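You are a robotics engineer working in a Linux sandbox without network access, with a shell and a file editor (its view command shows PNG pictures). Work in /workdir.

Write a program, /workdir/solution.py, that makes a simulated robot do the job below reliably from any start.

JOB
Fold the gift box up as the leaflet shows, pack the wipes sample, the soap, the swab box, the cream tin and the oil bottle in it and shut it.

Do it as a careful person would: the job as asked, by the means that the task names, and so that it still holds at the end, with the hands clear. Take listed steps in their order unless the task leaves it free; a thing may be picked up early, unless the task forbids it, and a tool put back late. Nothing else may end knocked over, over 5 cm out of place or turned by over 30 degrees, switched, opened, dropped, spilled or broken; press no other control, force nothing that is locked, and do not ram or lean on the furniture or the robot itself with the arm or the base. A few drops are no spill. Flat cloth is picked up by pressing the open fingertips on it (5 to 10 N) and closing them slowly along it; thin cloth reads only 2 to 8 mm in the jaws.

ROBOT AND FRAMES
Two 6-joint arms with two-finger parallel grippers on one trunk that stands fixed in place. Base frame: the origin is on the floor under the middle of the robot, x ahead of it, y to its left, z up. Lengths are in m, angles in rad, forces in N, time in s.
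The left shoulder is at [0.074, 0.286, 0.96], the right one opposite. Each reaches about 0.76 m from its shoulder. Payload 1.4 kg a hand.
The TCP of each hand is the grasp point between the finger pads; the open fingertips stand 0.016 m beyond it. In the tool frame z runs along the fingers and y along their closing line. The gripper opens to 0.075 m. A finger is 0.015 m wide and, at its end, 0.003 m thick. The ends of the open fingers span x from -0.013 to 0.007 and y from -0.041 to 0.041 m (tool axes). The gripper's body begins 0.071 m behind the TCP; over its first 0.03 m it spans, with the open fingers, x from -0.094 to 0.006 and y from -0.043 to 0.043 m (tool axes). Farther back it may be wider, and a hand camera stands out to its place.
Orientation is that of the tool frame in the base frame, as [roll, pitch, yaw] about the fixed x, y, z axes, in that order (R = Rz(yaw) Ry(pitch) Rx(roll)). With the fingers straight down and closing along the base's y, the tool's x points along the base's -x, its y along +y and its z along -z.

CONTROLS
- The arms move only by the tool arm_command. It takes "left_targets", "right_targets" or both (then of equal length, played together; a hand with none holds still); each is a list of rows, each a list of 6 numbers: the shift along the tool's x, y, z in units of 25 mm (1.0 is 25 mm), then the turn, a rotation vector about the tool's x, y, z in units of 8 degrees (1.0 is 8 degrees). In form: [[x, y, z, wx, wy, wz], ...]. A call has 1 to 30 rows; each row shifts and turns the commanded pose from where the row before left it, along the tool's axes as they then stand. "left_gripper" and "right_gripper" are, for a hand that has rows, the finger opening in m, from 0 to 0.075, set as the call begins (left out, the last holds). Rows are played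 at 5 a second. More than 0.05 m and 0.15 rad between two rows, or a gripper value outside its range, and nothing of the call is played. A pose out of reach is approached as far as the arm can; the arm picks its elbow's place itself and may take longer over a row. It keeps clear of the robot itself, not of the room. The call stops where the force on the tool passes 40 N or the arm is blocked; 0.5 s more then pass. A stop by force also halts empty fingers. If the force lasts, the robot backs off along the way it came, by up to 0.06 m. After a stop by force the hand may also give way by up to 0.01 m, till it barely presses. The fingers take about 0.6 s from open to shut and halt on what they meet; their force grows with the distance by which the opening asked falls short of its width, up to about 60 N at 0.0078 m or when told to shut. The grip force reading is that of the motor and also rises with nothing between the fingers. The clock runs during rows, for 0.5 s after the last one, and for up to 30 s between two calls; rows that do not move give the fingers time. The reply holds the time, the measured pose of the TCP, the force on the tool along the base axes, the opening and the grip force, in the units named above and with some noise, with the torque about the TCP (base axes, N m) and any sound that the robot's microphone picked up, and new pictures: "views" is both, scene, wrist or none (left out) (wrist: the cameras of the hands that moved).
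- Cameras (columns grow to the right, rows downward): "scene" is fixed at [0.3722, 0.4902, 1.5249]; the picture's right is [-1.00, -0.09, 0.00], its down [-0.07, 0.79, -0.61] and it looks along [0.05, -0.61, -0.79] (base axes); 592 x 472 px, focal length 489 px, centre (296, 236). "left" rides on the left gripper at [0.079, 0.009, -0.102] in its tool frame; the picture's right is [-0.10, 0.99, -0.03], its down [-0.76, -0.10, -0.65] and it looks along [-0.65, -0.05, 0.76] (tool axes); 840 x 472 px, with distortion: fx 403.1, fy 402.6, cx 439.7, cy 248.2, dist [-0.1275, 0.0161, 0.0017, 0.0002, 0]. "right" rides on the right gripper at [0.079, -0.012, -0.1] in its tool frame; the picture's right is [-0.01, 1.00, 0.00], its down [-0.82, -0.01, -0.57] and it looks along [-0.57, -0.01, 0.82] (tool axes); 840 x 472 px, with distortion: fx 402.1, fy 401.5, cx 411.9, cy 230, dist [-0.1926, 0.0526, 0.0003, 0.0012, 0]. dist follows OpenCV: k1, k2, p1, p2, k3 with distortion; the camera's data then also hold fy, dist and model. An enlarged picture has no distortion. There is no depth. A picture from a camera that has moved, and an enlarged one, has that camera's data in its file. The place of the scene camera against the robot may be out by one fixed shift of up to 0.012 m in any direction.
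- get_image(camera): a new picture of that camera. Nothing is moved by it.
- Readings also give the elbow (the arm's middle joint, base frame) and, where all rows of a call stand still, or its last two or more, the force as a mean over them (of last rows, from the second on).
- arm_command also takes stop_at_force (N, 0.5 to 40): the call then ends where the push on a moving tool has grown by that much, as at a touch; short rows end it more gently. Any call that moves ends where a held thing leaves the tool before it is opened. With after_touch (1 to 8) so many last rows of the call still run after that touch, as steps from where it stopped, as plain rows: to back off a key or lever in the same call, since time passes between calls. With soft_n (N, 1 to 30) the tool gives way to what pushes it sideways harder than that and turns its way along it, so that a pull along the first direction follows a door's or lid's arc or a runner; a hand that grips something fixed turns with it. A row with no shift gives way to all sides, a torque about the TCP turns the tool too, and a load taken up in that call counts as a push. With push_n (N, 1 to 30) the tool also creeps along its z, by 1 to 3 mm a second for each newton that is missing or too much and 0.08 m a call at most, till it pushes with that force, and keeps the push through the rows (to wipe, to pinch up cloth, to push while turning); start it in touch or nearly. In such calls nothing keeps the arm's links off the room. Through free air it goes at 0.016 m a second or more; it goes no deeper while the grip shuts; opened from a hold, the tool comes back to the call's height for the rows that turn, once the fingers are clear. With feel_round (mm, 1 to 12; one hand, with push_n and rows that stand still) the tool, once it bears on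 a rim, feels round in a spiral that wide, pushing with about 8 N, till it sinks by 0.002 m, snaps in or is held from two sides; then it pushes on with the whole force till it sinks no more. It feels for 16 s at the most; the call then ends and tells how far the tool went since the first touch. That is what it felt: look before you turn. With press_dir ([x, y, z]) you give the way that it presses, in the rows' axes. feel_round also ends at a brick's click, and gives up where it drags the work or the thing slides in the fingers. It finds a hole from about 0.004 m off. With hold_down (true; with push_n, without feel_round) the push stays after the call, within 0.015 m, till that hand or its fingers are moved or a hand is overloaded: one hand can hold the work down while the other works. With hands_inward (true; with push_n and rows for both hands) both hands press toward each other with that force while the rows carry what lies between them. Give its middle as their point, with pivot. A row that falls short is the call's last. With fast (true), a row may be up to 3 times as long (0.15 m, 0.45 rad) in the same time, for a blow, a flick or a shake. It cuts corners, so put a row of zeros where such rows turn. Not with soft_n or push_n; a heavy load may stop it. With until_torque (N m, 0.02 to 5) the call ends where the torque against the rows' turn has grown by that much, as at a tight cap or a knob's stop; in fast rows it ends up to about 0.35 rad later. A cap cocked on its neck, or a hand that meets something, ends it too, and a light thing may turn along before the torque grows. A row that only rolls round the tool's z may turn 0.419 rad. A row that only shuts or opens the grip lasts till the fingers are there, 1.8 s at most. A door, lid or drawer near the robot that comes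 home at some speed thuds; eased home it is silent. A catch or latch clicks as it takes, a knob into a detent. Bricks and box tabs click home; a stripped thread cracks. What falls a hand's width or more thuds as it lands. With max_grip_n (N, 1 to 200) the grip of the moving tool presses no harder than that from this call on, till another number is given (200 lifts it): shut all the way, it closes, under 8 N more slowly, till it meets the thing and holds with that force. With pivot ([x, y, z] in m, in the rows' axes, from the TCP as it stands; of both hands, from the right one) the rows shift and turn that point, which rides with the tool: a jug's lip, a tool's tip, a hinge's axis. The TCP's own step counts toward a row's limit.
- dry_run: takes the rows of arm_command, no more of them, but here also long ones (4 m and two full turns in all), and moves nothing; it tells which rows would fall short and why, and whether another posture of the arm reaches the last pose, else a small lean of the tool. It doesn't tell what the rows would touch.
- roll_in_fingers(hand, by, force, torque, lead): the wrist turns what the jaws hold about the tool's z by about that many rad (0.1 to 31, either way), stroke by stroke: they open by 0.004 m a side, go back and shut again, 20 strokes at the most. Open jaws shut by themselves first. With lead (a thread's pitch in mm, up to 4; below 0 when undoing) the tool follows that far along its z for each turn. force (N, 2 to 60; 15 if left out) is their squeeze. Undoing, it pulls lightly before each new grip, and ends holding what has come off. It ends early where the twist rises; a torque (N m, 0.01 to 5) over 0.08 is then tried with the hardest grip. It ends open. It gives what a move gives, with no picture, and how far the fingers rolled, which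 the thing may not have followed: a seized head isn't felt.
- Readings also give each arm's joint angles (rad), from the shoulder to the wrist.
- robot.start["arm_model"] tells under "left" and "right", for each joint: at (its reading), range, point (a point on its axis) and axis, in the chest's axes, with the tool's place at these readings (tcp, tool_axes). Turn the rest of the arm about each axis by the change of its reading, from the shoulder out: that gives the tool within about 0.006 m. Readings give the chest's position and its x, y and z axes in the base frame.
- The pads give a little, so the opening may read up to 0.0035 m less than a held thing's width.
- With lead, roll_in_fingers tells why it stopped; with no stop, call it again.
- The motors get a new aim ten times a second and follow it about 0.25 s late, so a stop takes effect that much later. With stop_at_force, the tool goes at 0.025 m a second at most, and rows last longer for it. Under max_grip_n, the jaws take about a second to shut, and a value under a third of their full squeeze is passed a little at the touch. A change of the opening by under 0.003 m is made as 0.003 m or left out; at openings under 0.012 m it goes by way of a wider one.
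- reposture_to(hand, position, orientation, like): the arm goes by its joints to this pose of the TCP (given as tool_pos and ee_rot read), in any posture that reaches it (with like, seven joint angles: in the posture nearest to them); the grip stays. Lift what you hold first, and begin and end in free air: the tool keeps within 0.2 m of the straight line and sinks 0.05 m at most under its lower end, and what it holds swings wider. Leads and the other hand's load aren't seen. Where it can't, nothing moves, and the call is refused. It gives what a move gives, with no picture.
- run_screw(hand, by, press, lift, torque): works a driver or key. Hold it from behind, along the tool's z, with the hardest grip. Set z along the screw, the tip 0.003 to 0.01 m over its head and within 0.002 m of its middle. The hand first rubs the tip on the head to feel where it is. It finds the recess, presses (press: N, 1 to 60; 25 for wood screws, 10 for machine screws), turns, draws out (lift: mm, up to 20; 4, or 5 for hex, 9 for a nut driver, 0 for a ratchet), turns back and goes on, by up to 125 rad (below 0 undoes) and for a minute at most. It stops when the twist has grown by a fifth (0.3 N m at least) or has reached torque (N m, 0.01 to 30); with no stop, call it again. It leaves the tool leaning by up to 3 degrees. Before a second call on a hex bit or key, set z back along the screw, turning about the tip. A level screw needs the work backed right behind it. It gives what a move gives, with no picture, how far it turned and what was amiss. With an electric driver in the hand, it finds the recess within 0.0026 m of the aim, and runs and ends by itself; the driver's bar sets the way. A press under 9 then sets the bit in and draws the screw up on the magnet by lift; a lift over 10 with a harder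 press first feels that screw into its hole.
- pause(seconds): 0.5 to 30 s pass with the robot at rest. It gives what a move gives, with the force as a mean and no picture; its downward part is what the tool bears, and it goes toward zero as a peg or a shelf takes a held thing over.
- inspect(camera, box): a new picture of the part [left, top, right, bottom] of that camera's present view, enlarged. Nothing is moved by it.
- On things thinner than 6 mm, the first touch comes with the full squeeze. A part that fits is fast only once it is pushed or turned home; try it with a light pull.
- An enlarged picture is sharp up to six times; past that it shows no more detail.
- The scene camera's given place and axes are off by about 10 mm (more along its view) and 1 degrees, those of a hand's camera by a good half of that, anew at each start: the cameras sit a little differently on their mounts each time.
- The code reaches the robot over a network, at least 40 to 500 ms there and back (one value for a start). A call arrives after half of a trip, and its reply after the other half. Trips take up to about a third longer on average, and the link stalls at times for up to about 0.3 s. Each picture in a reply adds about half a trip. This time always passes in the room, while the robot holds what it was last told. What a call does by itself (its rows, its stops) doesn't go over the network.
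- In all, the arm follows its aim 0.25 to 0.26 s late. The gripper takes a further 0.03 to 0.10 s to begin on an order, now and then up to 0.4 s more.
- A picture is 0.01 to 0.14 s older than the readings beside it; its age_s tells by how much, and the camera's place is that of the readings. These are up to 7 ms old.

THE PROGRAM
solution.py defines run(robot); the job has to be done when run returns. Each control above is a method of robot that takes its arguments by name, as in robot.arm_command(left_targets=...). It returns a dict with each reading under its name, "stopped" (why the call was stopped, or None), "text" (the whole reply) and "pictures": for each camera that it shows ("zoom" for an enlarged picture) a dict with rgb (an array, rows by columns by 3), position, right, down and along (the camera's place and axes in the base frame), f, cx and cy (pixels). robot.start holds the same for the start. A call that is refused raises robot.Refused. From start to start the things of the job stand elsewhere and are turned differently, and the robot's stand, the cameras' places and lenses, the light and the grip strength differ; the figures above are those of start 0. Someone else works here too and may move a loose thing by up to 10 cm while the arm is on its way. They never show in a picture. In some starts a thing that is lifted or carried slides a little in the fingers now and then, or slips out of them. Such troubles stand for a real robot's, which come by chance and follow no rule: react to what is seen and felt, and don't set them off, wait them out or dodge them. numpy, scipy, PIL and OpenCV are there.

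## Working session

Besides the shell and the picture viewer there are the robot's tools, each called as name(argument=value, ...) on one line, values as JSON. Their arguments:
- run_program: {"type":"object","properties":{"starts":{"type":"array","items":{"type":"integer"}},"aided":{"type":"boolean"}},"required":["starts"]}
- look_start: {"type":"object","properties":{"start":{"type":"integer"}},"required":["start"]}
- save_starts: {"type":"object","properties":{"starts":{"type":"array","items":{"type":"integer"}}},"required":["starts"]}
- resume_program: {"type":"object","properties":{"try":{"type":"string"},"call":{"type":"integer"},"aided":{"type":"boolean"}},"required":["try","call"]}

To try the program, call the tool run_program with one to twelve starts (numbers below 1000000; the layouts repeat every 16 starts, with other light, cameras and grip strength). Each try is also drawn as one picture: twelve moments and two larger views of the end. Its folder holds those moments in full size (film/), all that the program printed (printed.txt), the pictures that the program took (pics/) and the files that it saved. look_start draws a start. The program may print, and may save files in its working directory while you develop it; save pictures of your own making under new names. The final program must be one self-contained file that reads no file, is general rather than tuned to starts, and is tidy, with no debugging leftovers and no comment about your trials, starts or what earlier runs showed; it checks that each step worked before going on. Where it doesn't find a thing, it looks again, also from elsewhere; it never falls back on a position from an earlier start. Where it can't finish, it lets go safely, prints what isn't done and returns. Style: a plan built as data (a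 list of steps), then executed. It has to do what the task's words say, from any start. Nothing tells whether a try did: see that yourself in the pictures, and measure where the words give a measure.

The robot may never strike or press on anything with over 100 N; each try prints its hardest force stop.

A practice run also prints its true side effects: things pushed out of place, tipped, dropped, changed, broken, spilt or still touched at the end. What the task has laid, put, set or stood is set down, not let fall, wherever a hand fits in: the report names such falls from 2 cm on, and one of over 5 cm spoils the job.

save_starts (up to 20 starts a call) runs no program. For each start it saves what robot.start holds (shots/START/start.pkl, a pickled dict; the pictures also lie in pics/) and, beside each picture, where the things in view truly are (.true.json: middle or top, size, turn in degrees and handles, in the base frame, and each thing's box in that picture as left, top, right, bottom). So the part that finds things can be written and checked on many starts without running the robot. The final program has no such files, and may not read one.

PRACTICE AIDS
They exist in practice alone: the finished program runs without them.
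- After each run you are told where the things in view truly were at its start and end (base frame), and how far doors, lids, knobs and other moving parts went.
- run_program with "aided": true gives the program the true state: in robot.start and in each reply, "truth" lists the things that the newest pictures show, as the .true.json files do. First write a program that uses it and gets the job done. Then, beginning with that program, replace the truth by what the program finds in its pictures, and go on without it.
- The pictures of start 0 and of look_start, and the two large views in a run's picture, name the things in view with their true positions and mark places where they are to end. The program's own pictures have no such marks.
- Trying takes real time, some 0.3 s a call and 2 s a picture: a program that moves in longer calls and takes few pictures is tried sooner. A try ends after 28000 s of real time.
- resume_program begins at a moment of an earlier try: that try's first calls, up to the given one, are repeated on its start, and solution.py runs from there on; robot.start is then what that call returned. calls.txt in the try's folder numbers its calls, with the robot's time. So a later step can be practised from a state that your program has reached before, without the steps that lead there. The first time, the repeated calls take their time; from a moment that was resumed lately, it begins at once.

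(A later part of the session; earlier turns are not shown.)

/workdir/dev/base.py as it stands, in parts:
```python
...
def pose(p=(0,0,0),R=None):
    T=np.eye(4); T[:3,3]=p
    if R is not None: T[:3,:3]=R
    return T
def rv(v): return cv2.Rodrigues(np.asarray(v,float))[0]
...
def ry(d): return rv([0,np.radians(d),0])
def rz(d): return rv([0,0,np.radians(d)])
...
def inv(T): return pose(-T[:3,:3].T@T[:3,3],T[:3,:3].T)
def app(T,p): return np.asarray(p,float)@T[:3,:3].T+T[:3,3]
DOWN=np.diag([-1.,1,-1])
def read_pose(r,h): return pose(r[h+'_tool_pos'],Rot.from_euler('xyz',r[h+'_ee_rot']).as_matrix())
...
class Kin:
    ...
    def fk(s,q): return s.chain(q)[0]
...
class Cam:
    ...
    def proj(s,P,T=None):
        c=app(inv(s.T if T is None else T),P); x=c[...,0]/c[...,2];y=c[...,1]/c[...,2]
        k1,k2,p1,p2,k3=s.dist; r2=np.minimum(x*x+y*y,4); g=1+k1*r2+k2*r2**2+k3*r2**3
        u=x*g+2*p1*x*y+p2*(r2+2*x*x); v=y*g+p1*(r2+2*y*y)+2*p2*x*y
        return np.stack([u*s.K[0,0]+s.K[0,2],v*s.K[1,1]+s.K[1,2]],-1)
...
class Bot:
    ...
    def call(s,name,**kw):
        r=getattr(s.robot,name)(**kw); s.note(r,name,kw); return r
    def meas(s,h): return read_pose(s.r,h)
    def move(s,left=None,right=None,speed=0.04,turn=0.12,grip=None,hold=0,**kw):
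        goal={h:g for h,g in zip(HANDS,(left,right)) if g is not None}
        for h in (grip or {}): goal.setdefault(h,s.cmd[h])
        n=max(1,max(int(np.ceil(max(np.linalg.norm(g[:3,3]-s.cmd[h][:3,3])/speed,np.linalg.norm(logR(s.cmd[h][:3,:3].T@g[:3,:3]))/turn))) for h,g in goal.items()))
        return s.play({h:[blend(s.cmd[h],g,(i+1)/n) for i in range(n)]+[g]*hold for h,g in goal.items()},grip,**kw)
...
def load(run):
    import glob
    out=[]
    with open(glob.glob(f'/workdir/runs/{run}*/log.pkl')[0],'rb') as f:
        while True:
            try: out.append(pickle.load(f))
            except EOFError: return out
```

run_program(starts=[0], aided=true)

```text
start 0: the program ran to its end; ended at 81 s after 81 calls; force stops 0; side effects: none; picture: runs/003_start0/film.png
truly, at the start (base frame, m): gift box middle [0.414, 0.071, 0.737], turned -87.0 degrees; wipes sample middle [0.337, -0.27, 0.747], turned 70.0 degrees; gift box inside top [0.416, 0.071, 0.739], turned -87.0 degrees; soap middle [0.511, -0.357, 0.746], turned 128.0 degrees; swab box middle [0.572, -0.136, 0.745], turned 70.0 degrees; cream tin middle [0.36, -0.189, 0.745], turned 3.0 degrees; oil bottle middle [0.437, -0.3, 0.745], turned 75.0 degrees; gift box inner wall middle [0.276, 0.064, 0.737], turned to 0.0 degrees (shut 90.0, open 0.0); gift box wall top middle [0.301, 0.065, 0.737], turned to 0.0 degrees (shut 90.0, open 0.0); gift box front wall middle [0.327, 0.067, 0.737], turned to -0.1 degrees (shut 90.0, open 0.0); gift box right front ear middle [0.332, -0.077, 0.737], turned to -0.0 degrees (shut 90.0, open 0.0); gift box left front ear middle [0.318, 0.21, 0.737], turned to -0.0 degrees (shut 90.0, open 0.0); gift box right side middle [0.421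, -0.073, 0.737], turned to -0.0 degrees (shut 90.0, open 0.0); gift box left side middle [0.407, 0.215, 0.737], turned to -0.0 degrees (shut 90.0, open 0.0); gift box back wall middle [0.501, 0.075, 0.737], turned to -0.0 degrees (shut 90.0, open 0.0); gift box right back ear middle [0.507, -0.069, 0.737], turned to 0.0 degrees (shut 90.0, open 0.0)
truly, at the end (base frame, m): gift box middle [0.424, 0.079, 0.737], turned -87.0 degrees; wipes sample middle [0.337, -0.27, 0.747], turned 70.0 degrees; gift box inside top [0.425, 0.079, 0.739], turned -87.0 degrees; swab box middle [0.572, -0.136, 0.745], turned 70.0 degrees; cream tin middle [0.36, -0.189, 0.745], turned 3.0 degrees; gift box right side middle [0.43, -0.065, 0.737], turned to 0.0 degrees (shut 90.0, open 0.0); gift box right front ear middle [0.341, -0.069, 0.737], turned to 0.0 degrees (shut 90.0, open 0.0); gift box front wall middle [0.337, 0.075, 0.737], turned to 0.2 degrees (shut 90.0, open 0.0); gift box right back ear middle [0.516, -0.061, 0.737], turned to 0.1 degrees (shut 90.0, open 0.0); gift box wall top middle [0.311, 0.074, 0.737], turned to 0.0 degrees (shut 90.0, open 0.0); gift box inner wall middle [0.286, 0.073, 0.738], turned to 0.0 degrees (shut 90.0, open 0.0); gift box back wall middle [0.51, 0.083, 0.737], turned to 0.0 degrees (shut 90.0, open 0.0); gift box right lid wing middle [0.601, -0.047, 0.737], turned to 0.0 degrees (shut 90.0, open 0.0); gift box lid middle [0.592, 0.087, 0.737], turned to -0.0 degrees (shut 90.0, open 0.0); gift box left side middle [0.417, 0.223, 0.737], turned to 0.1 degrees (shut 90.0, open 0.0); gift box left front ear middle [0.328, 0.219, 0.737], turned to 0.0 degrees (shut 90.0, open 0.0)
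truly, parts that move: gift box inner wall turns from 90 (shut) to 0 (open) degrees: 0 at the start, 0 to 0 on the way, 0 at the end; gift box wall top turns from 90 (shut) to 0 (open) degrees: 0 at the start, 0 to 0 on the way, 0 at the end; gift box front wall turns from 90 (shut) to 0 (open) degrees: -0.1 at the start, -0.1 to 0.3 on the way, 0.2 at the end; gift box right front ear turns from 90 (shut) to 0 (open) degrees: -0 at the start, -0 to -0 on the way, 0 at the end; gift box left front ear turns from 90 (shut) to 0 (open) degrees: -0 at the start, -0 to -0 on the way, 0 at the end; gift box right side turns from 90 (shut) to 0 (open) degrees: -0 at the start, -0 to -0 on the way, 0 at the end; gift box left side turns from 90 (shut) to 0 (open) degrees: -0 at the start, -0 to 0.1 on the way, 0.1 at the end; gift box back wall turns from 90 (shut) to 0 (open) degrees: -0 at the start, -0 to -0 on the way, 0 at the end
```

```bash
cd /workdir/runs; cat $(ls -d * | tail -1)/out.txt
```

```text
clock: 3.2
left_tool_pos: [0.1985, 0.4518, 1.0002]
left_ee_rot: [3.129, -0.007, -3.136]
left_ft_force: [0.2, 0.6, -0.1]
left_mean force: [-0.14, 0.09, -0.15]
left_torque: [0.04, 0.04, 0.01]
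left_opening: 0.0749
left_grip_force: 0.1
left_joint angles: [-0.686, -0.131, 0.0, 1.869, 1.401, 1.583, -0.681]
left_elbow: [0.0488, 0.2909, 1.222]
right_tool_pos: [0.2072, -0.5175, 1.0041]
right_ee_rot: [-3.126, -0.001, 3.14]
right_ft_force: [-0.8, 0.1, -0.5]
right_mean force: [0.07, 0.17, 0.2]
right_torque: [0.02, 0.03, 0.0]
right_opening: 0.0749
right_grip_force: 0.0
right_joint angles: [-0.843, 0.059, 0.0, 1.67, 1.401, 1.583, -0.84]
right_elbow: [0.084, -0.3261, 1.224]
left joints allow a turn about the tool's z of: [1.396, -2.967]
chest position: [0.0001, 0.0001, 0.96]
chest axes: [[1.0, 0.0, 0.0], [0.0, 1.0, 0.0], [0.0, 0.0, 1.0]]
t=3.2 left pos [ 198.5  451.8 1000.2] err [-1.5  1.8  0.2] rot [0.7 0.4 0.3] F [0.2, 0.6, -0.1] op 0.0749
t=7.3 left pos [329.4  70.8 952.9] err [-0.6  0.8  2.9] rot [-0.4 -0.2  0.1] F [0.1, 0.5, -0.3] op 0.0749
t=8.4 left pos [351.7  70.7 964.6] err [-68.3   0.7 -35.4] rot [  0.1 -18.9   0. ] F [-0.7, 0.0, -0.7] op 0.0749
t=9.4 left pos [354.7  73.1 963.8] err [-95.3 -26.9 -36.2] rot [ -5.6 -13.6  42. ] F [2.7, -1.7, 0.6] op 0.0749
t=12.3 left pos [302.5 146.4 896.1] err [-147.5  -53.6  -53.9] rot [ -5.4 -13.   41.8] F [0.3, -0.2, -0.4] op 0.0749
t=15.0 left pos [318.3   7.7 798.7] err [-31.7 -92.3 -51.3] rot [ -5.3 -13.4  41.8] F [-0.7, 0.1, 0.0] op 0.0749
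t=16.6 left pos [300.7  32.4 773.8] err [ -49.3 -167.6  -26.2] rot [ 6.2  1.9 70.5] F [0.1, -0.7, -0.2] op 0.0749
t=20.7 left pos [393.8  -0.4 765.8] err [  43.8 -100.4  -34.2] rot [ 5.9  1.3 70. ] F [-0.8, 0.7, -0.2] op 0.0749
[0.002, 0, 0] t=21.8 left pos [395.    0.8 766.2] err [ 43.  -99.2 -33.8] rot [ 6.   1.3 70.3] F [-0.5, 1.0, 0.4] op 0.0749
[0.002, 0, 0] t=22.8 left pos [396.3   2.3 765.9] err [ 42.3 -97.7 -34.1] rot [ 6.   1.4 70.3] F [-0.5, -0.4, -0.2] op 0.0749
[0.002, 0, 0] t=23.8 left pos [396.3   5.1 765. ] err [ 40.3 -94.9 -35. ] rot [ 6.2  1.4 70.4] F [-0.1, -0.6, 0.5] op 0.0749
[0.002, 0, 0] t=24.7 left pos [396.5   7.1 764.7] err [ 38.5 -92.9 -35.3] rot [ 6.3  1.5 70.4] F [-0.4, -0.5, -0.2] op 0.0749
[-0.002, 0, 0] t=25.7 left pos [396.1   6.4 764.7] err [ 40.1 -93.6 -35.3] rot [ 6.4  1.5 70.4] F [-0.4, -0.9, 1.0] op 0.0749
[-0.002, 0, 0] t=26.7 left pos [395.1   5.2 764.5] err [ 41.1 -94.8 -35.5] rot [ 6.4  1.5 70.3] F [0.1, 1.4, -0.5] op 0.0749
[-0.002, 0, 0] t=27.7 left pos [395.4   3.6 765.3] err [ 43.4 -96.4 -34.7] rot [ 6.2  1.4 70.3] F [-0.3, 0.1, -1.1] op 0.0749
[-0.002, 0, 0] t=28.6 left pos [395.1   2.1 765.6] err [ 45.1 -97.9 -34.4] rot [ 6.1  1.3 70.3] F [-0.7, 0.7, -0.4] op 0.0749
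[-0.002, 0, 0] t=29.6 left pos [394.7  -0.4 765.6] err [  46.7 -100.4  -34.4] rot [ 6.1  1.3 70.3] F [-0.7, 0.8, -0.1] op 0.0749
[-0.002, 0, 0] t=30.6 left pos [395.   -2.7 766.4] err [  49.  -102.7  -33.6] rot [ 5.9  1.2 70.3] F [0.4, 0.0, 0.1] op 0.0749
[0, 0.002, 0] t=31.6 left pos [392.6  -1.5 764.8] err [  46.6 -103.5  -35.2] rot [ 6.3  1.3 70.3] F [1.2, -0.3, -0.1] op 0.0749
[0, 0.002, 0] t=32.5 left pos [389.4  -0.4 762.4] err [  43.4 -104.4  -37.6] rot [ 6.8  1.5 70.3] F [0.9, -0.2, 0.5] op 0.0749
[0, 0.002, 0] t=33.5 left pos [386.1   0.9 761.5] err [  40.1 -105.1  -38.5] rot [ 7.1  1.6 70.3] F [2.3, -2.0, 0.0] op 0.0749
[0, 0.002, 0] t=34.5 left pos [384.3   1.  762.5] err [  38.3 -107.   -37.5] rot [ 7.   1.6 70.3] F [0.8, -0.5, -0.9] op 0.0749
[0, 0.002, 0] t=35.5 left pos [383.2   2.1 762.3] err [  37.2 -107.9  -37.7] rot [ 7.   1.6 70.3] F [0.5, 0.1, -0.1] op 0.0749
[0, -0.002, 0] t=36.5 left pos [382.6   2.2 761.8] err [  36.6 -105.8  -38.2] rot [ 7.2  1.6 70.2] F [-1.6, 1.3, 0.6] op 0.0749
[0, -0.002, 0] t=37.4 left pos [386.7   0.2 764.4] err [  40.7 -105.8  -35.6] rot [ 6.4  1.4 70.4] F [-1.5, -0.1, 0.2] op 0.0749
[0, -0.002, 0] t=38.4 left pos [390.3  -1.8 766.5] err [  44.3 -105.8  -33.5] rot [ 5.9  1.2 70.4] F [-0.5, 0.1, -0.1] op 0.0749
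[0, -0.002, 0] t=39.4 left pos [391.6  -2.9 766. ] err [  45.6 -104.9  -34. ] rot [ 5.9  1.2 70.4] F [-1.2, 0.9, 0.5] op 0.0749
[0, -0.002, 0] t=40.4 left pos [392.9  -3.9 765.5] err [  46.9 -103.9  -34.5] rot [ 5.9  1.2 70.4] F [-1.1, 0.0, 0.3] op 0.0749
[0, -0.002, 0] t=41.3 left pos [394.6  -4.5 765.2] err [  48.6 -102.5  -34.8] rot [ 6.   1.3 70.4] F [-0.2, 0.4, -0.2] op 0.0749
[0, 0, 0.002] t=42.3 left pos [395.5  -5.3 767.2] err [  49.5 -103.3  -34.8] rot [ 5.9  1.2 70.4] F [0.7, -1.3, -1.1] op 0.0749
[0, 0, 0.002] t=43.3 left pos [394.7  -4.2 767. ] err [  48.7 -102.2  -37. ] rot [ 6.2  1.3 70.4] F [0.4, 0.1, -0.8] op 0.0749
[0, 0, 0.002] t=44.4 left pos [394.   -3.5 767.8] err [  48.  -101.5  -38.2] rot [ 6.6  1.4 70.4] F [-0.1, 0.4, -0.2] op 0.0749
[0, 0, 0.002] t=45.3 left pos [394.6  -4.6 769.5] err [  48.6 -102.6  -38.5] rot [ 6.4  1.4 70.3] F [0.7, -0.4, 0.0] op 0.0749
[0, 0, 0.002] t=46.3 left pos [393.4  -3.5 769.6] err [  47.4 -101.5  -40.4] rot [ 6.8  1.4 70.3] F [0.1, 0.6, 0.2] op 0.0749
[0, 0, -0.002] t=47.3 left pos [393.7  -3.8 769.3] err [  47.7 -101.8  -38.7] rot [ 6.7  1.4 70.3] F [0.6, -0.5, -0.2] op 0.0749
[0, 0, -0.002] t=48.2 left pos [394.1  -3.7 769.3] err [  48.1 -101.7  -36.7] rot [ 6.6  1.3 70.4] F [0.3, 0.2, -0.8] op 0.0749
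[0, 0, -0.002] t=49.2 left pos [395.   -4.7 769. ] err [  49.  -102.7  -35. ] rot [ 6.3  1.3 70.3] F [0.0, -1.3, 0.0] op 0.0749
[0, 0, -0.002] t=50.2 left pos [394.5  -4.5 768.1] err [  48.5 -102.5  -33.9] rot [ 6.3  1.3 70.3] F [0.9, 0.4, 0.9] op 0.0749
[0, 0, -0.002] t=51.2 left pos [395.1  -4.5 766.9] err [  49.1 -102.5  -33.1] rot [ 6.2  1.3 70.4] F [-0.5, 0.1, -0.2] op 0.0749
[0, 0, -0.002] t=52.1 left pos [395.4  -4.7 766.1] err [  49.4 -102.7  -31.9] rot [ 6.   1.3 70.4] F [-0.1, 0.1, -0.3] op 0.0749
t=54.3 left pos [394.8  -4.4 764.2] err [  48.8 -102.4  -33.8] rot [ 5.8  1.7 70.3] F [0.2, 0.5, 0.4] op 0.0
t=55.7 left pos [412.   33.5 754.1] err [ 12.  -66.5 -20.9] rot [ 3.1  3.  69.7] F [-0.8, -1.4, 3.0] op 0.0
t=56.9 left pos [412.1  33.6 754. ] err [ 12.1 -66.4 -17. ] rot [ 2.9  3.2 69.6] F [-0.6, -1.0, 6.6] op 0.0
t=58.1 left pos [412.1  33.5 753.8] err [ 12.1 -66.5 -13.2] rot [ 2.9  3.2 69.6] F [0.0, -0.5, 7.6] op 0.0
t=59.3 left pos [412.2  33.6 753.7] err [ 12.2 -66.4  -9.3] rot [ 2.6  3.6 69.7] F [-0.6, -0.6, 10.9] op 0.0
t=60.4 left pos [412.4  33.5 753.3] err [ 12.4 -66.5  -5.7] rot [ 2.6  3.6 69.7] F [-0.1, -0.3, 10.3] op 0.0
t=61.6 left pos [412.3  33.5 753.2] err [ 12.3 -66.5  -1.8] rot [ 2.6  3.6 69.7] F [-0.5, 0.1, 15.3] op 0.0
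t=62.8 left pos [412.3  33.4 753. ] err [ 12.3 -66.6   2. ] rot [ 2.6  3.6 69.7] F [-2.4, 1.1, 15.3] op 0.0
t=64.0 left pos [412.3  33.4 752.9] err [ 12.3 -66.6   5.9] rot [ 2.6  3.6 69.7] F [-1.1, 0.4, 15.0] op 0.0
t=65.1 left pos [412.4  33.5 752.8] err [ 12.4 -66.5   9.8] rot [ 2.4  4.2 69.7] F [-2.5, 0.8, 16.5] op 0.0
t=66.4 left pos [412.2  33.7 753. ] err [ 12.2 -66.3  14. ] rot [ 2.3  4.3 69.6] F [-2.5, 0.5, 17.2] op 0.0
t=67.6 left pos [412.3  33.6 752.8] err [ 12.3 -66.4  17.8] rot [ 2.3  4.4 69.7] F [-3.0, 2.4, 23.0] op 0.0
t=68.8 left pos [412.2  33.6 752.7] err [ 12.2 -66.4  21.7] rot [ 2.3  4.4 69.7] F [-2.5, 2.1, 22.0] op 0.0
t=69.9 left pos [412.   33.3 752.5] err [ 12.  -66.7  25.5] rot [ 1.9  4.7 69.6] F [-2.8, 3.5, 24.8] op 0.0
t=71.1 left pos [412.1  33.2 752.2] err [ 12.1 -66.8  29.2] rot [ 1.9  4.8 69.6] F [-3.0, 2.2, 26.2] op 0.0
t=76.3 left pos [389.9   1.1 822.2] err [ 59.9 -98.9 -47.8] rot [11.4  0.6 70.6] F [-0.4, 6.7, -1.8] op 0.03 t=76.3 right pos [331.8 -90.2 848.3] err [  1.8 -10.2  -1.7] rot [-1.3  0.9 -2.2] F [0.7, -5.8, 1.9] op 0.0749
t=79.1 left pos [404.6 -16.3 831.5] err [  74.6 -116.3  -38.5] rot [ 5.6 -0.3 71.7] F [1.1, 1.6, -0.6] op 0.03 t=79.1 right pos [323.4 -77.5 853.3] err [-6.6  2.5  3.3] rot [1.2 0.7 0.9] F [-2.1, -1.9, 2.0] op 0.0749
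t=81.2 left pos [390.4 -20.4 832.9] err [  60.4 -120.4  -37.1] rot [ 6.2  1.3 80.2] F [-2.3, 2.4, -0.2] op 0.03 t=81.2 right pos [324.  -78.  852.7] err [-6.   2.   2.7] rot [0.9 0.6 0.8] F [-0.9, -1.2, 0.5] op 0.0749
```

```bash
cd /workdir/dev; python3 - <<'E'
from base import *
L=load('003')
std=set(L[0]['r'].keys())|{'left_mean force','right_mean force'}
K=Kin(L[0]['r'],'left')
for i,e in enumerate(L[:24]):
    if e['name']=='arm_command':
        r=e['r']; q=np.array(r['left_joint angles'])[K.idx]
        print(i,len(e['kw']['left_targets']),r['stopped'],{k:v for k,v in r.items() if k not in std},q, np.round((K.fk(q)[:3,3]-r['left_tool_pos'])*1000,1))
print(L[11]['r']['text'][:300])
for e in L[-9:]:
    r=e['r'];print(e['name'],{k:v for k,v in r.items() if k not in std})
ims=[cv2.resize(e['r']['pictures'][c]['rgb'][:,:,::-1],(840,472)) for e in L[-9:] for c in e['r'].get('pictures',{})]
cv2.imwrite('/tmp/a.png',np.vstack([np.hstack(ims[0:3:2]),np.hstack(ims[4:6])]))
ims=[e['r']['pictures']['zoom']['rgb'][:,:,::-1] for e in L[9:-9] if e['name']=='inspect']
cv2.imwrite('/tmp/b.png',np.vstack([np.hstack([ims[0],ims[3],ims[4]]),np.hstack(ims[5:8])]))
E
```

```text
1 13 None {"left joints allow a turn about the tool's z of": [1.396, -2.967]} [-0.686 -0.131  1.869  1.401  1.583 -0.681] [ 0.3  0.2 -0.1]
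9 14 None {"left joints allow a turn about the tool's z of": [2.793, -1.396]} [0.63  0.449 1.381 1.306 1.567 0.632] [-0.   0.  -0.2]
11 7 None {'left hand out of reach, approached as far as the arm can': 'row 2 (row 2: joint 4 at its end (1 is at the shoulder); short by 0.025 m and 0.105 rad)', "left joints allow a turn about the tool's z of": [0.175, -1.396]} [0.576 0.637 1.066 1.529 1.515 0.572] [0.2 0.5 0.5]
13 10 None {'left hand out of reach, approached as far as the arm can': 'row 1 (row 1: joint 4 at its end (1 is at the shoulder); short by 0.004 m and 0.052 rad)', "left joints allow a turn about the tool's z of": [0.175, -1.571]} [0.578 0.646 1.054 1.529 1.527 0.529] [-0.  -0.3  0.1]
15 11 None {"left joints allow a turn about the tool's z of": [1.92, -2.269]} [ 0.675  0.094  2.063  0.792  1.716 -0.176] [-0.1  0.3 -0.1]
17 10 None {"left joints allow a turn about the tool's z of": [2.967, -1.222]} [0.846 0.593 1.782 0.599 1.752 0.777] [ 0.3 -0.1  0.4]
19 11 None {'left hand out of reach, approached as far as the arm can': "row 4 (row 4: the arm would meet the robot's body; short by 0.014 m and 0.122 rad)", "left joints allow a turn about the tool's z of": [2.618, 0.0]} [0.892 0.468 2.154 0.169 1.813 0.501] [-0.   0.3 -0.2]
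21 17 None {"left joints allow a turn about the tool's z of": [4.014, -0.175]} [0.642 0.93  1.335 0.974 1.581 1.866] [0.6 0.1 0.6]
23 2 None {"left joints allow a turn about the tool's z of": [4.014, -0.175]} [0.639 0.93  1.333 0.976 1.581 1.866] [ 0.5 -0.2  0.7]
clock: 8.4
left_tool_pos: [0.3517, 0.0707, 0.9646]
left_ee_rot: [3.14, -0.106, -3.141]
left_ft_force: [-0.7, 0.0, -0.7]
left_torque: [-0.02, -0.01, 0.03]
left_opening: 0.0749
left_grip_force: 0.0
left_joint angles: [0.576, 0.637, 0.0, 1.066, 1.529, 1.515, 0.572]
left_elbow: [0.2088, 0.2031, 1.1721]

arm_command {"left joints allow a turn about the tool's z of": [1.222, 0.0]}
get_image {'taken': ''}
inspect {'1.44 times; it has an f, cx and cy of its own': ''}
arm_command {"left joints allow a turn about the tool's z of": [0.524, -0.873]}
get_image {'taken': ''}
inspect {'1.44 times; it has an f, cx and cy of its own': ''}
arm_command {'left hand out of reach, approached as far as the arm can': 'row 6 (row 6: joint 4 at its end (1 is at the shoulder); short by 0.002 m and 0.052 rad)', "left joints allow a turn about the tool's z of": [0.0, -1.396]}
get_image {'taken': ''}
inspect {'1.44 times; it has an f, cx and cy of its own': ''}
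```

View /tmp/b.png

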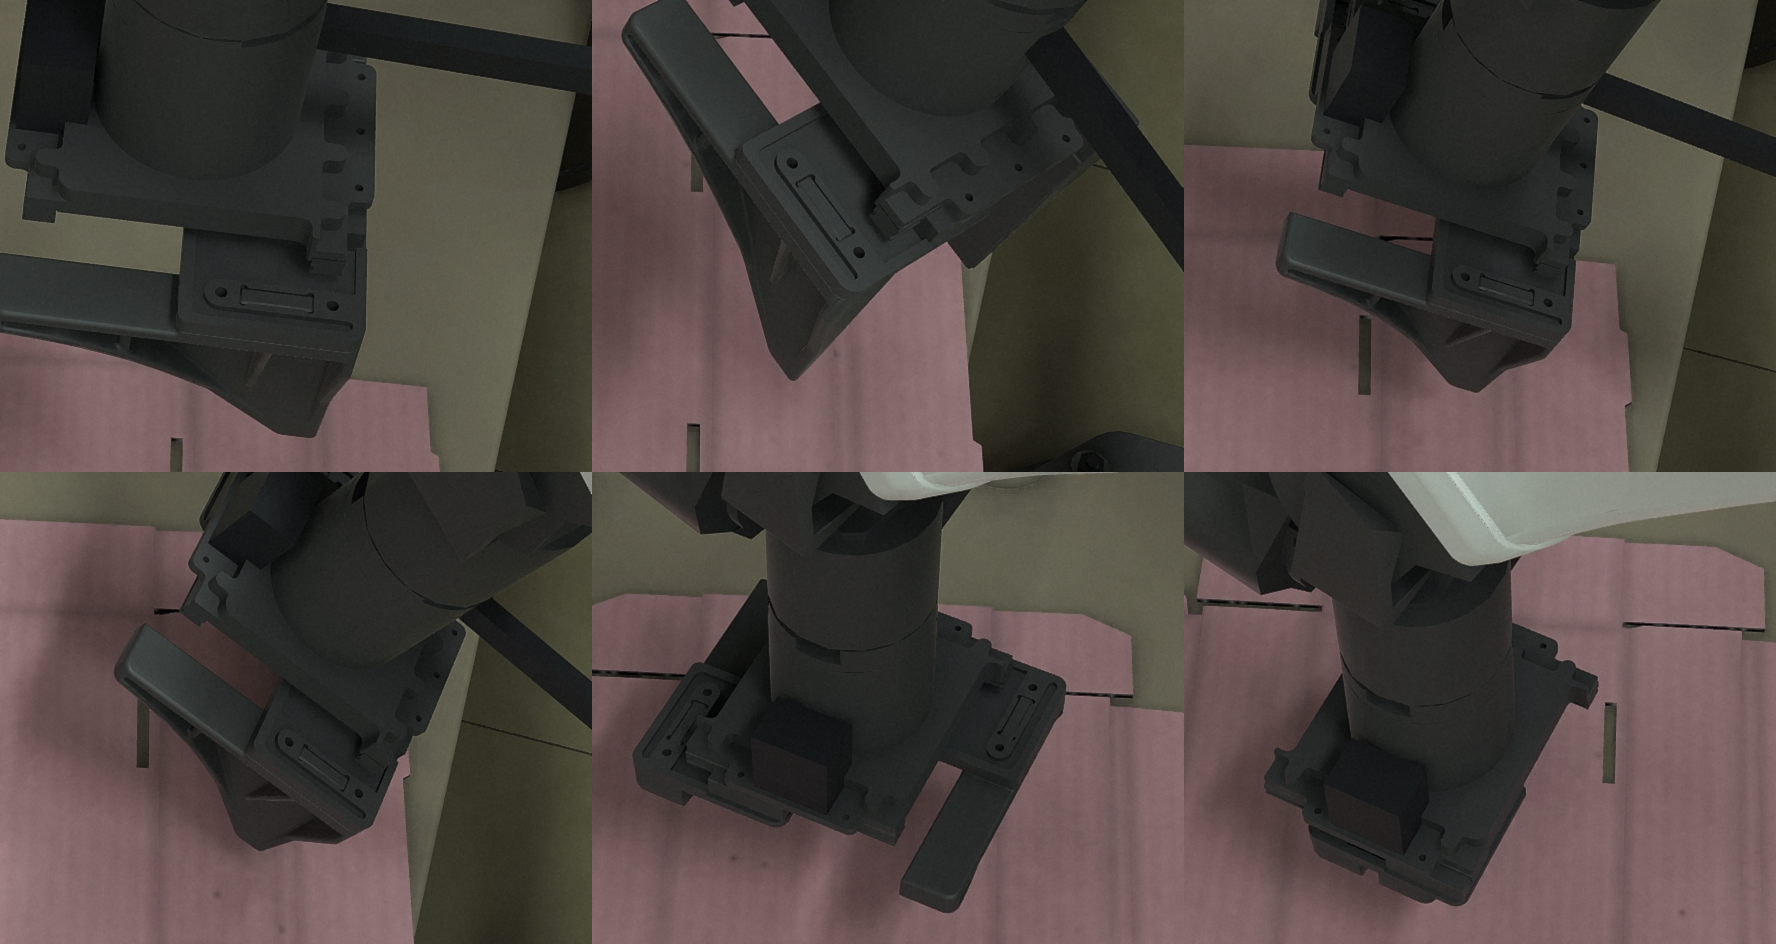

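View /tmp/a.png

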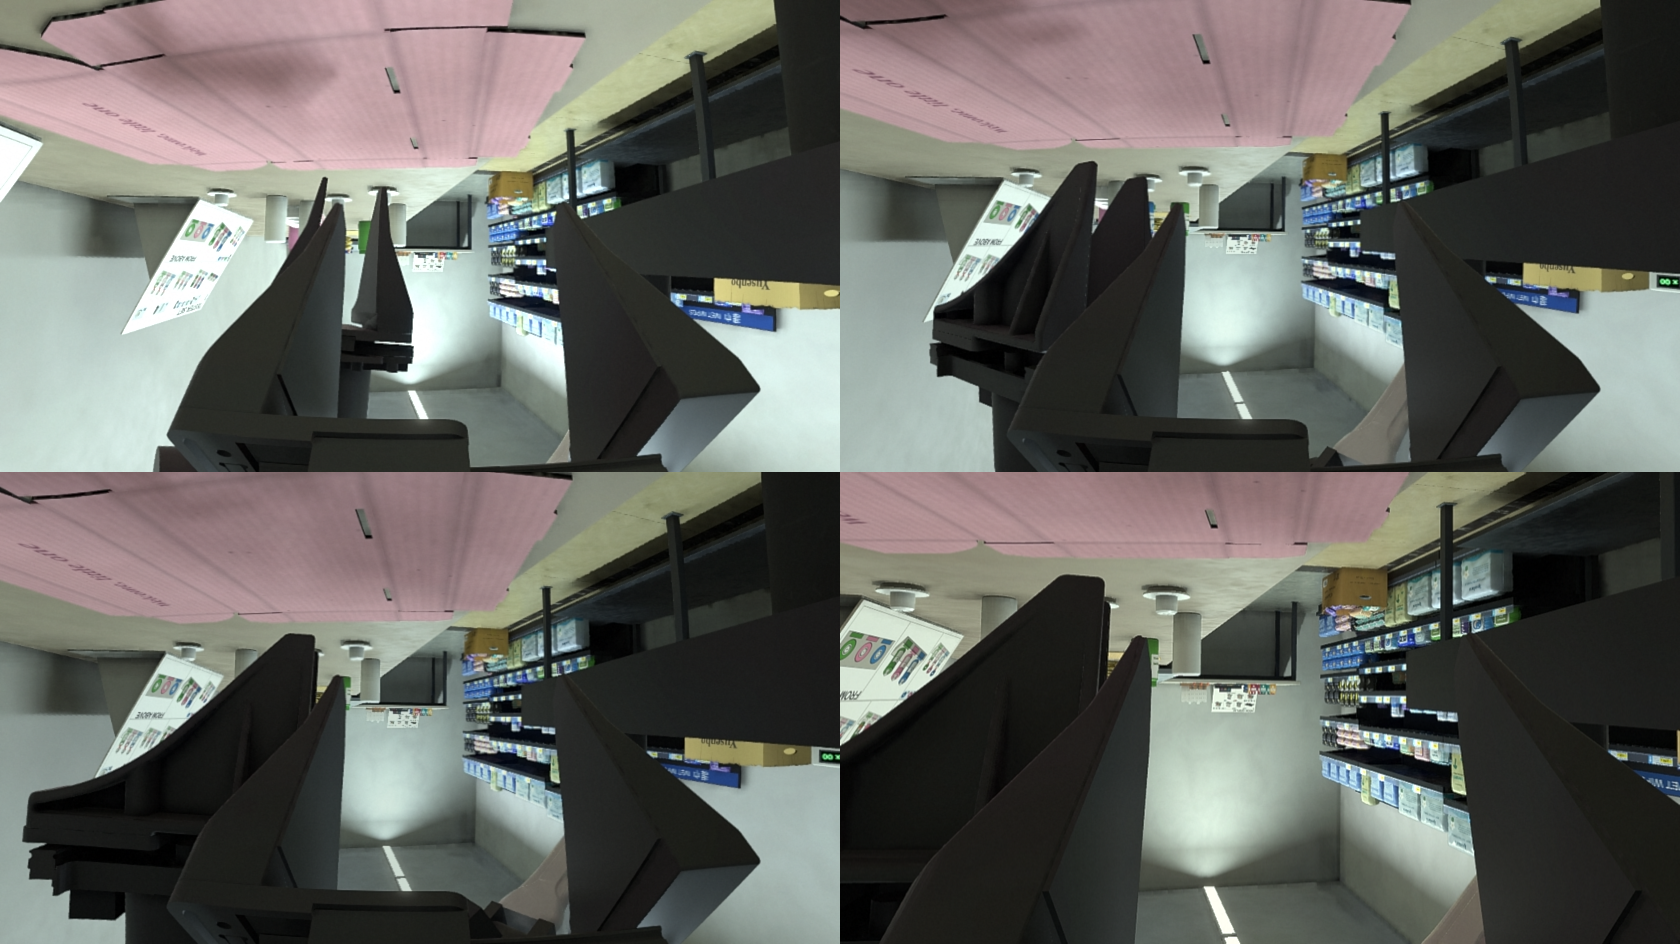

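```bash
cd /workdir/dev; python3 - <<'E'
from base import *
L=load('003')
B=pose([0.414,0.071,0.7375],rz(-87.2))
xs=np.arange(-0.18,0.18,0.00033); ys=np.arange(0.28,-0.18,-0.00033)
G=np.stack(list(np.meshgrid(xs,ys))+[np.full((len(ys),len(xs)),0.0015)],-1)
out=None
for e in L[2:9]:
    c=Cam(e['r']['pictures']['zoom']); uv=c.proj(app(B,G)).astype(np.float32)
    im=cv2.remap(c.rgb[:,:,::-1],uv[...,0],uv[...,1],cv2.INTER_LINEAR)
    m=(uv[...,0]>1)&(uv[...,0]<590)&(uv[...,1]>1)&(uv[...,1]<470)
    if out is None: out=im
    else: out[m]=im[m]
out=cv2.convertScaleAbs(out,alpha=1.4)
cv2.imwrite('/tmp/rect.png',out)
print(out.shape)
E
```

```text
(1394, 1091, 3)
```

View /tmp/rect.png

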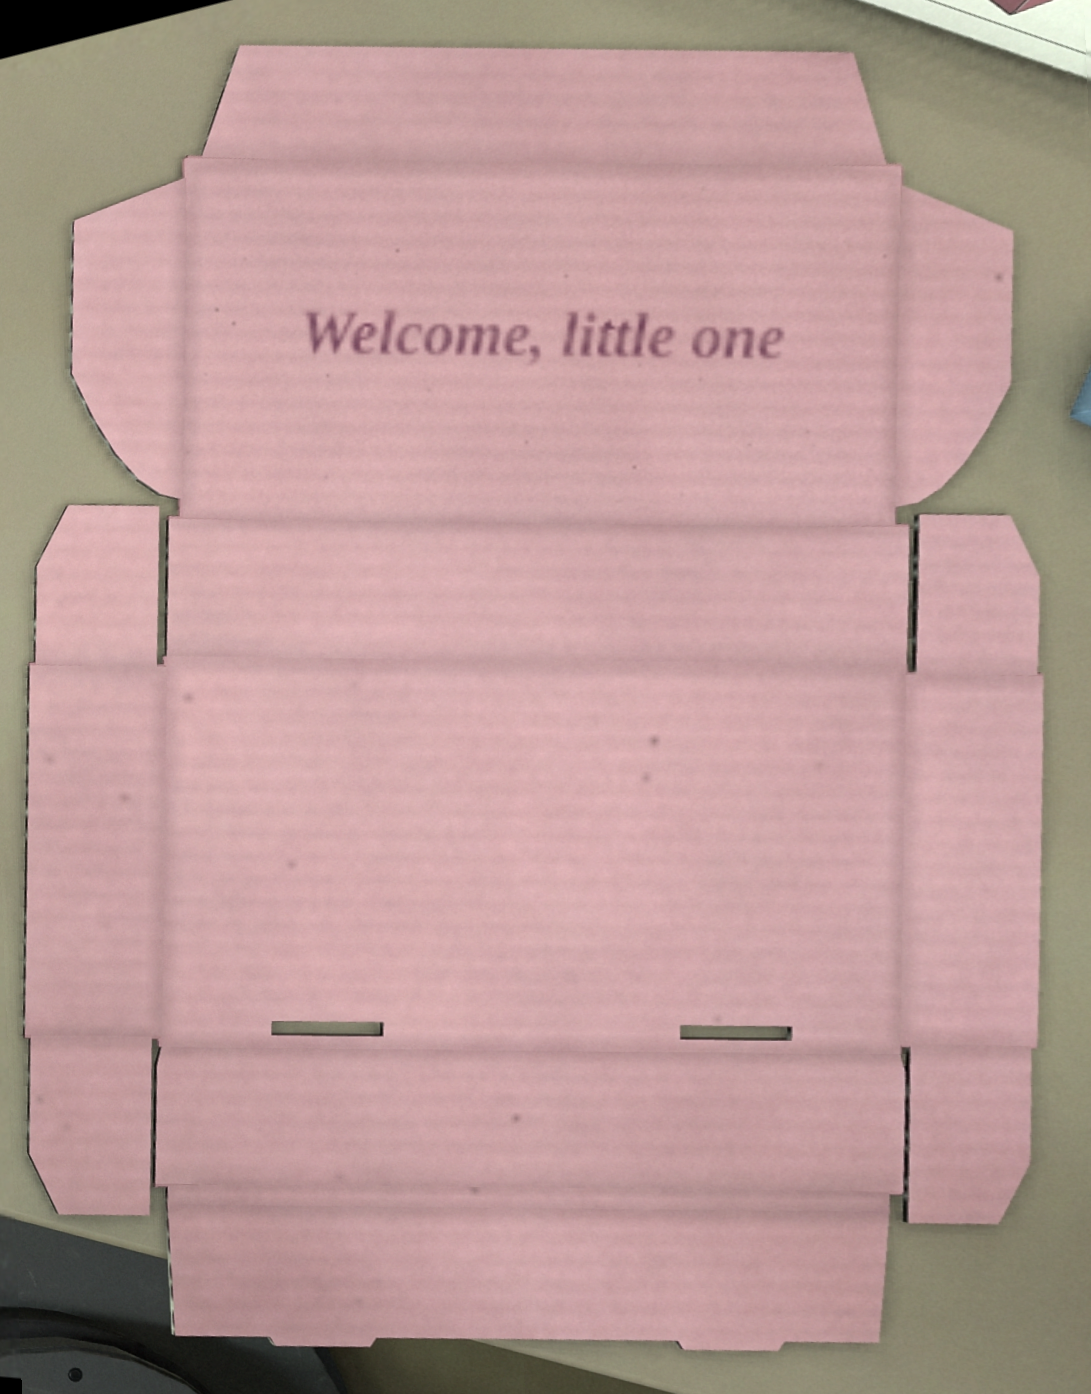

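```bash
cd /workdir/dev; python3 - <<'E'
from base import *
from scipy.optimize import least_squares
P=dict(flaptip=((240,45),(853,53)),flaproot=((202,156),(886,165)),lidc=((185,156),(901,166)),wrf=((184,178),(902,185)),wtf=((75,220),(1013,231)),wtb=((73,373),(1011,382)),
w1=((107,441),(975,451)),w2=((138,479),(942,488)),w3=((159,494),(919,503)),w4=((179,499),(896,508)),lidroot=((179,517),(896,524)),bwt=((169,517),(909,525)),bwr=((167,657),(908,668)),
bei=((159,506),(919,515)),bet=((68,505),(1012,516)),bec=((37,566),(1040,577)),ber=((35,662),(1038,673)),sb=((30,663),(1044,674)),sf=((25,1037),(1037,1047)),
fer=((31,1039),(1031,1049)),fec=((29,1152),(1030,1162)),fet=((59,1214),(999,1223)),fei=((149,1215),(908,1222)),feir=((152,1039),(910,1048)),fwr=((161,1047),(901,1054)),fw2=((157,1062),(904,1068)),fwt=((156,1185),(903,1194)),wt=((168,1187),(890,1195)),iw=((175,1335),(879,1342)),
t1=((271,1337),(784,1342)),t2=((276,1345),(779,1351)),t3=((371,1346),(683,1350)),t4=((377,1338),(678,1341)),s1=((272,1021),(792,1026)),s2=((383,1022),(680,1025)),s3=((383,1036),(680,1039)))
known={'sb':(166.6,60.7),'sf':(166.6,-60.7),'lidc':(None,227.2),'bwt':(None,109.2),'fwt':(None,-109.1),'flaptip':(None,262.6)}
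def H(v,p):
    x=(p[0]-535)*.33;y=(855-p[1])*.33; w=1+v[6]*x/1e3+v[7]*y/1e3
    return np.array([(v[0]*x+v[1]*y+v[2])/w,(v[3]*x+v[4]*y+v[5])/w])
def res(v):
    r=[]
    for k,(a,b) in P.items():
        A,B=H(v,a),H(v,b); r+=[A[0]+B[0],A[1]-B[1]]
        if k in known:
            x,y=known[k]
            if x: r+=[3*(B[0]-x),3*(A[0]+x)]
            r+=[3*(A[1]-y),3*(B[1]-y)]
    return r
o=least_squares(res,[1,0,0,0,1,0,0,0]); print(np.abs(o.fun).max())
print({k:tuple(float(z) for z in np.round((H(o.x,b)+H(o.x,a)*[-1,1])/2,1)) for k,(a,b) in P.items()})
L=load('003')
ims=[]
for i,plane in ((-8,'yz'),(-2,'xz')):
    c=Cam(L[i]['r']['pictures']['right']); T=read_pose(L[i-1]['r'],'left')
    print(app(inv(T),c.T[:3,3]))
    a=np.arange(-0.11,0.05,0.00025) if plane=='xz' else np.arange(-0.07,0.07,0.00025); z=np.arange(-0.12,0.04,0.00025)
    A,Z=np.meshgrid(a,z); 
    G=np.stack([A,np.full_like(A,np.sign(app(inv(T),c.T[:3,3])[1])*0.018),Z],-1) if plane=='xz' else np.stack([np.full_like(A,0.005),A,Z],-1)
    uv=c.proj(app(T,G)).astype(np.float32)
    im=cv2.remap(c.rgb[:,:,::-1],uv[...,0],uv[...,1],cv2.INTER_LINEAR); im=(255*(im/255.)**.5).astype(np.uint8)
    im[::40]=im[::40]//2+np.array([0,0,100],np.uint8); im[:,::40]=im[:,::40]//2+np.array([0,0,100],np.uint8)
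    ims.append(im)
cv2.imwrite('/tmp/a.png',np.hstack(ims))
E
```

```text
2.608762521550659
{'flaptip': (100.7, 263.0), 'flaproot': (112.4, 226.7), 'lidc': (117.6, 226.5), 'wrf': (117.9, 219.9), 'wtf': (154.1, 205.5), 'wtb': (154.1, 156.0), 'w1': (142.7, 133.7), 'w2': (132.1, 121.4), 'w3': (124.9, 116.5), 'w4': (117.9, 114.9), 'lidroot': (117.9, 109.4), 'bwt': (121.6, 109.2), 'bwr': (121.8, 63.0), 'bei': (124.9, 112.6), 'bet': (155.2, 112.6), 'bec': (164.9, 92.7), 'ber': (164.9, 61.4), 'sb': (166.7, 61.1), 'sf': (166.5, -60.9), 'fer': (164.5, -61.5), 'fec': (164.7, -98.5), 'fet': (154.7, -118.6), 'fei': (124.9, -118.6), 'feir': (124.7, -61.4), 'fwr': (121.7, -63.7), 'fw2': (122.9, -68.4), 'fwt': (122.9, -109.1), 'wt': (118.8, -109.6), 'iw': (115.9, -157.8), 't1': (84.4, -158.1), 't2': (82.8, -160.9), 't3': (51.4, -160.9), 't4': (49.5, -158.1), 's1': (85.5, -54.8), 's2': (48.9, -54.8), 's3': (48.9, -59.4)}
[ 0.221  -0.0183 -0.0463]
[ 0.022  -0.1905 -0.0167]
```

View /tmp/a.png

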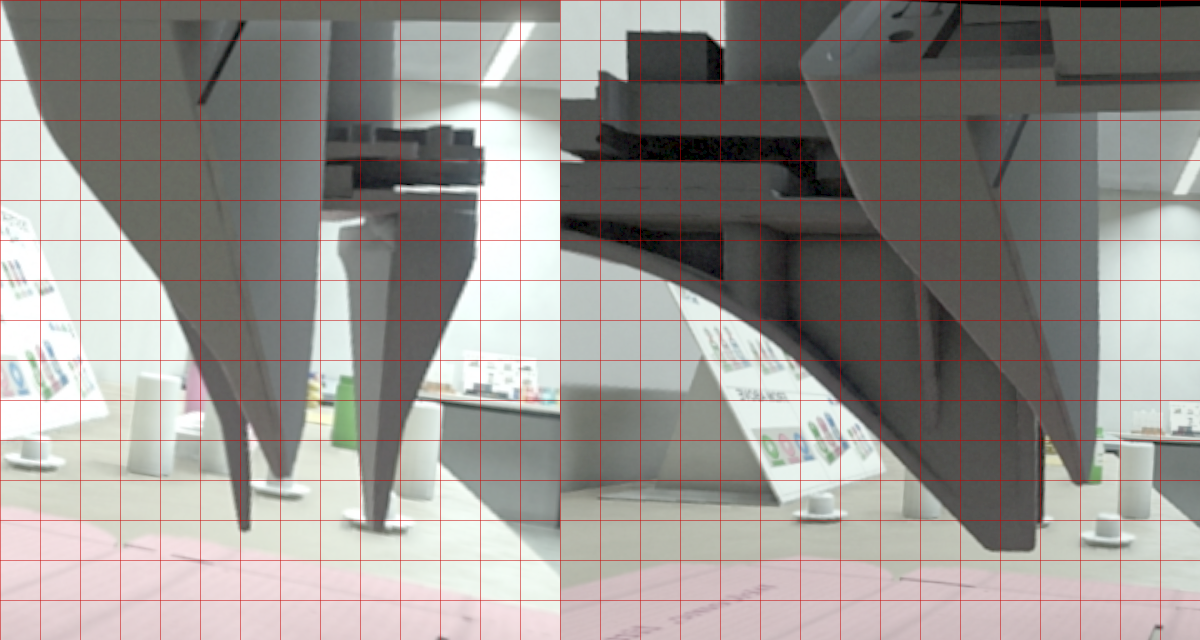

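```bash
cd /workdir
cat > dev/box.py <<'E'
from base import *
def sym(h): return [(x,y) for x,y in h]+[(-x,y) for x,y in h[::-1]]
PANELS={ # name: parent, hinge point, axis, outline (mm)
 'base':(None,None,None,sym([(121.5,-64),(121.5,64)])),
 'front':('base',(0,-64),(-1,0),sym([(123,-109.1),(123,-68.4),(121.5,-64)])),
 'top':('front',(0,-109.1),(-1,0),sym([(118.5,-115.9),(118.8,-109.1)])),
 'inner':('top',(0,-115.9),(-1,0),sym([(49.5,-157.6),(51.4,-160.4),(82.8,-160.4),(84.4,-157.6),(115.9,-157.6),(118.5,-115.9)])),
 'back':('base',(0,64),(1,0),sym([(121.6,64),(121.6,109.2)])),
 'lid':('back',(0,109.2),(1,0),sym([(117.8,109.2),(117.8,227.2)])),
 'flap':('lid',(0,227.2),(1,0),sym([(112.4,227.2),(100.7,263.2)])),
}
for n,s in (('L',-1),('R',1)):
    m=lambda P:[(s*x,y) for x,y in P][::s]
    PANELS['side'+n]=('base',(s*121.5,0),(0,-s),m([(121.5,-60.7),(166.6,-60.7),(166.6,60.7),(121.5,60.7)]))
    PANELS['fear'+n]=('side'+n,(0,-60.7),(-1,0),m([(124.9,-60.7),(124.9,-118.3),(154.7,-118.3),(164.7,-98.3),(164.7,-60.7)]))
    PANELS['bear'+n]=('side'+n,(0,60.7),(1,0),m([(124.9,60.7),(164.8,60.7),(164.8,92.4),(155.2,112.3),(124.9,112.3)]))
    PANELS['wing'+n]=('lid',(s*117,0),(0,-s),m([(117.8,114.9),(124.9,116.5),(132.1,121.4),(142.7,133.7),(154.1,156),(154.1,205.8),(117.8,220.2)]))
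TRUE={'front':'front wall','top':'wall top','inner':'inner wall','back':'back wall','lid':'lid','flap':'lid flap','sideL':'left side','sideR':'right side','fearL':'left front ear','fearR':'right front ear','bearL':'left back ear','bearR':'right back ear','wingL':'left lid wing','wingR':'right lid wing'}
def frames(ang):
    F={}
    for n,(par,p,a,_) in PANELS.items():
        if par is None: F[n]=np.eye(4); continue
        p=np.r_[p,0]/1000; R=rv(np.r_[a,0]*np.radians(ang.get(n,0))); F[n]=F[par]@pose(p-R@p,R)
    return F
def tr(r):
    d={t['name']:t for t in r.get('truth') or []}
    s=' '.join(f"{k}={d['gift box '+v]['now']:.0f}" for k,v in TRUE.items() if 'gift box '+v in d and abs(d['gift box '+v]['now'])>0.5)
    b=d.get('gift box')
    return (f"box {np.round(np.array(b['centre'])*1000).astype(int)} {b['yaw']:.0f} tilt {b['tilt']} " if b else '')+s
E
cat >> dev/base.py <<'E'
def short(r): return [f'{k}: {v}' for k,v in r.items() if 'out of reach' in k or 'sound' in k or 'heard' in k]
E
cat > solution.py <<'E'
import sys; sys.path.insert(0,'/workdir/dev')
from box import *
def run(robot):
    b=Bot(robot)
    out=open('out.txt','w')
    def P(*a): print(*a,file=out,flush=True)
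    B=pose([0.414,0.071,0.736],rz(-87.2))
    D=rz(90)@DOWN
    def tip(p,R,off=(0,0,0.016)): return B@pose(np.array(p)/1000,R)@pose(-np.array(off))
    def show(h,off,tag=''):
        r=b.r; P(tag,np.round(app(inv(B)@b.cmd[h],off)*1000),np.round(app(inv(B)@b.meas(h),off)*1000,1),np.round(B[:3,:3].T@r.get(h+'_mean force',r[h+'_ft_force']),1),tr(r),*short(r))
    off=(0,0.0375,0.016); R=ry(-30)@D
    b.move(left=tip([-185,0,80],R,off),right=tip([60,0,150],ry(10)@D),grip={'right':0.05})
    b.move(right=tip([60,0,20],D),hold=1); show('right',(0,0,.016))
    b.move(right=tip([60,0,-25],D),speed=0.01,hold=2); show('right',(0,0,.016))
    b.move(left=tip([-185,0,20],R,off),hold=2,views='both'); show('left',off)
    for p in ([-185,0,8],[-185,0,3],[-185,0,-3],[-175,0,-3],[-168,0,-3],[-162,0,-3],[-156,0,-3],[-156,0,3],[-156,0,8],[-155,0,14],[-152,0,20],[-145,0,22],[-165,0,15],[-140,0,22],[-130,0,25],[-160,0,25],[-122,0,27],[-150,0,27],[-114,0,27],[-150,0,27],[-106,0,27],[-150,0,27],[-98,0,27],[-150,0,27]):
        b.move(left=tip(p,R,off),speed=0.006,hold=3); show('left',off)
    b.move(left=b.cmd['left'],views='both')
    b.call('pause',seconds=10); show('left',off)
E
```

```text
(no output)
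```

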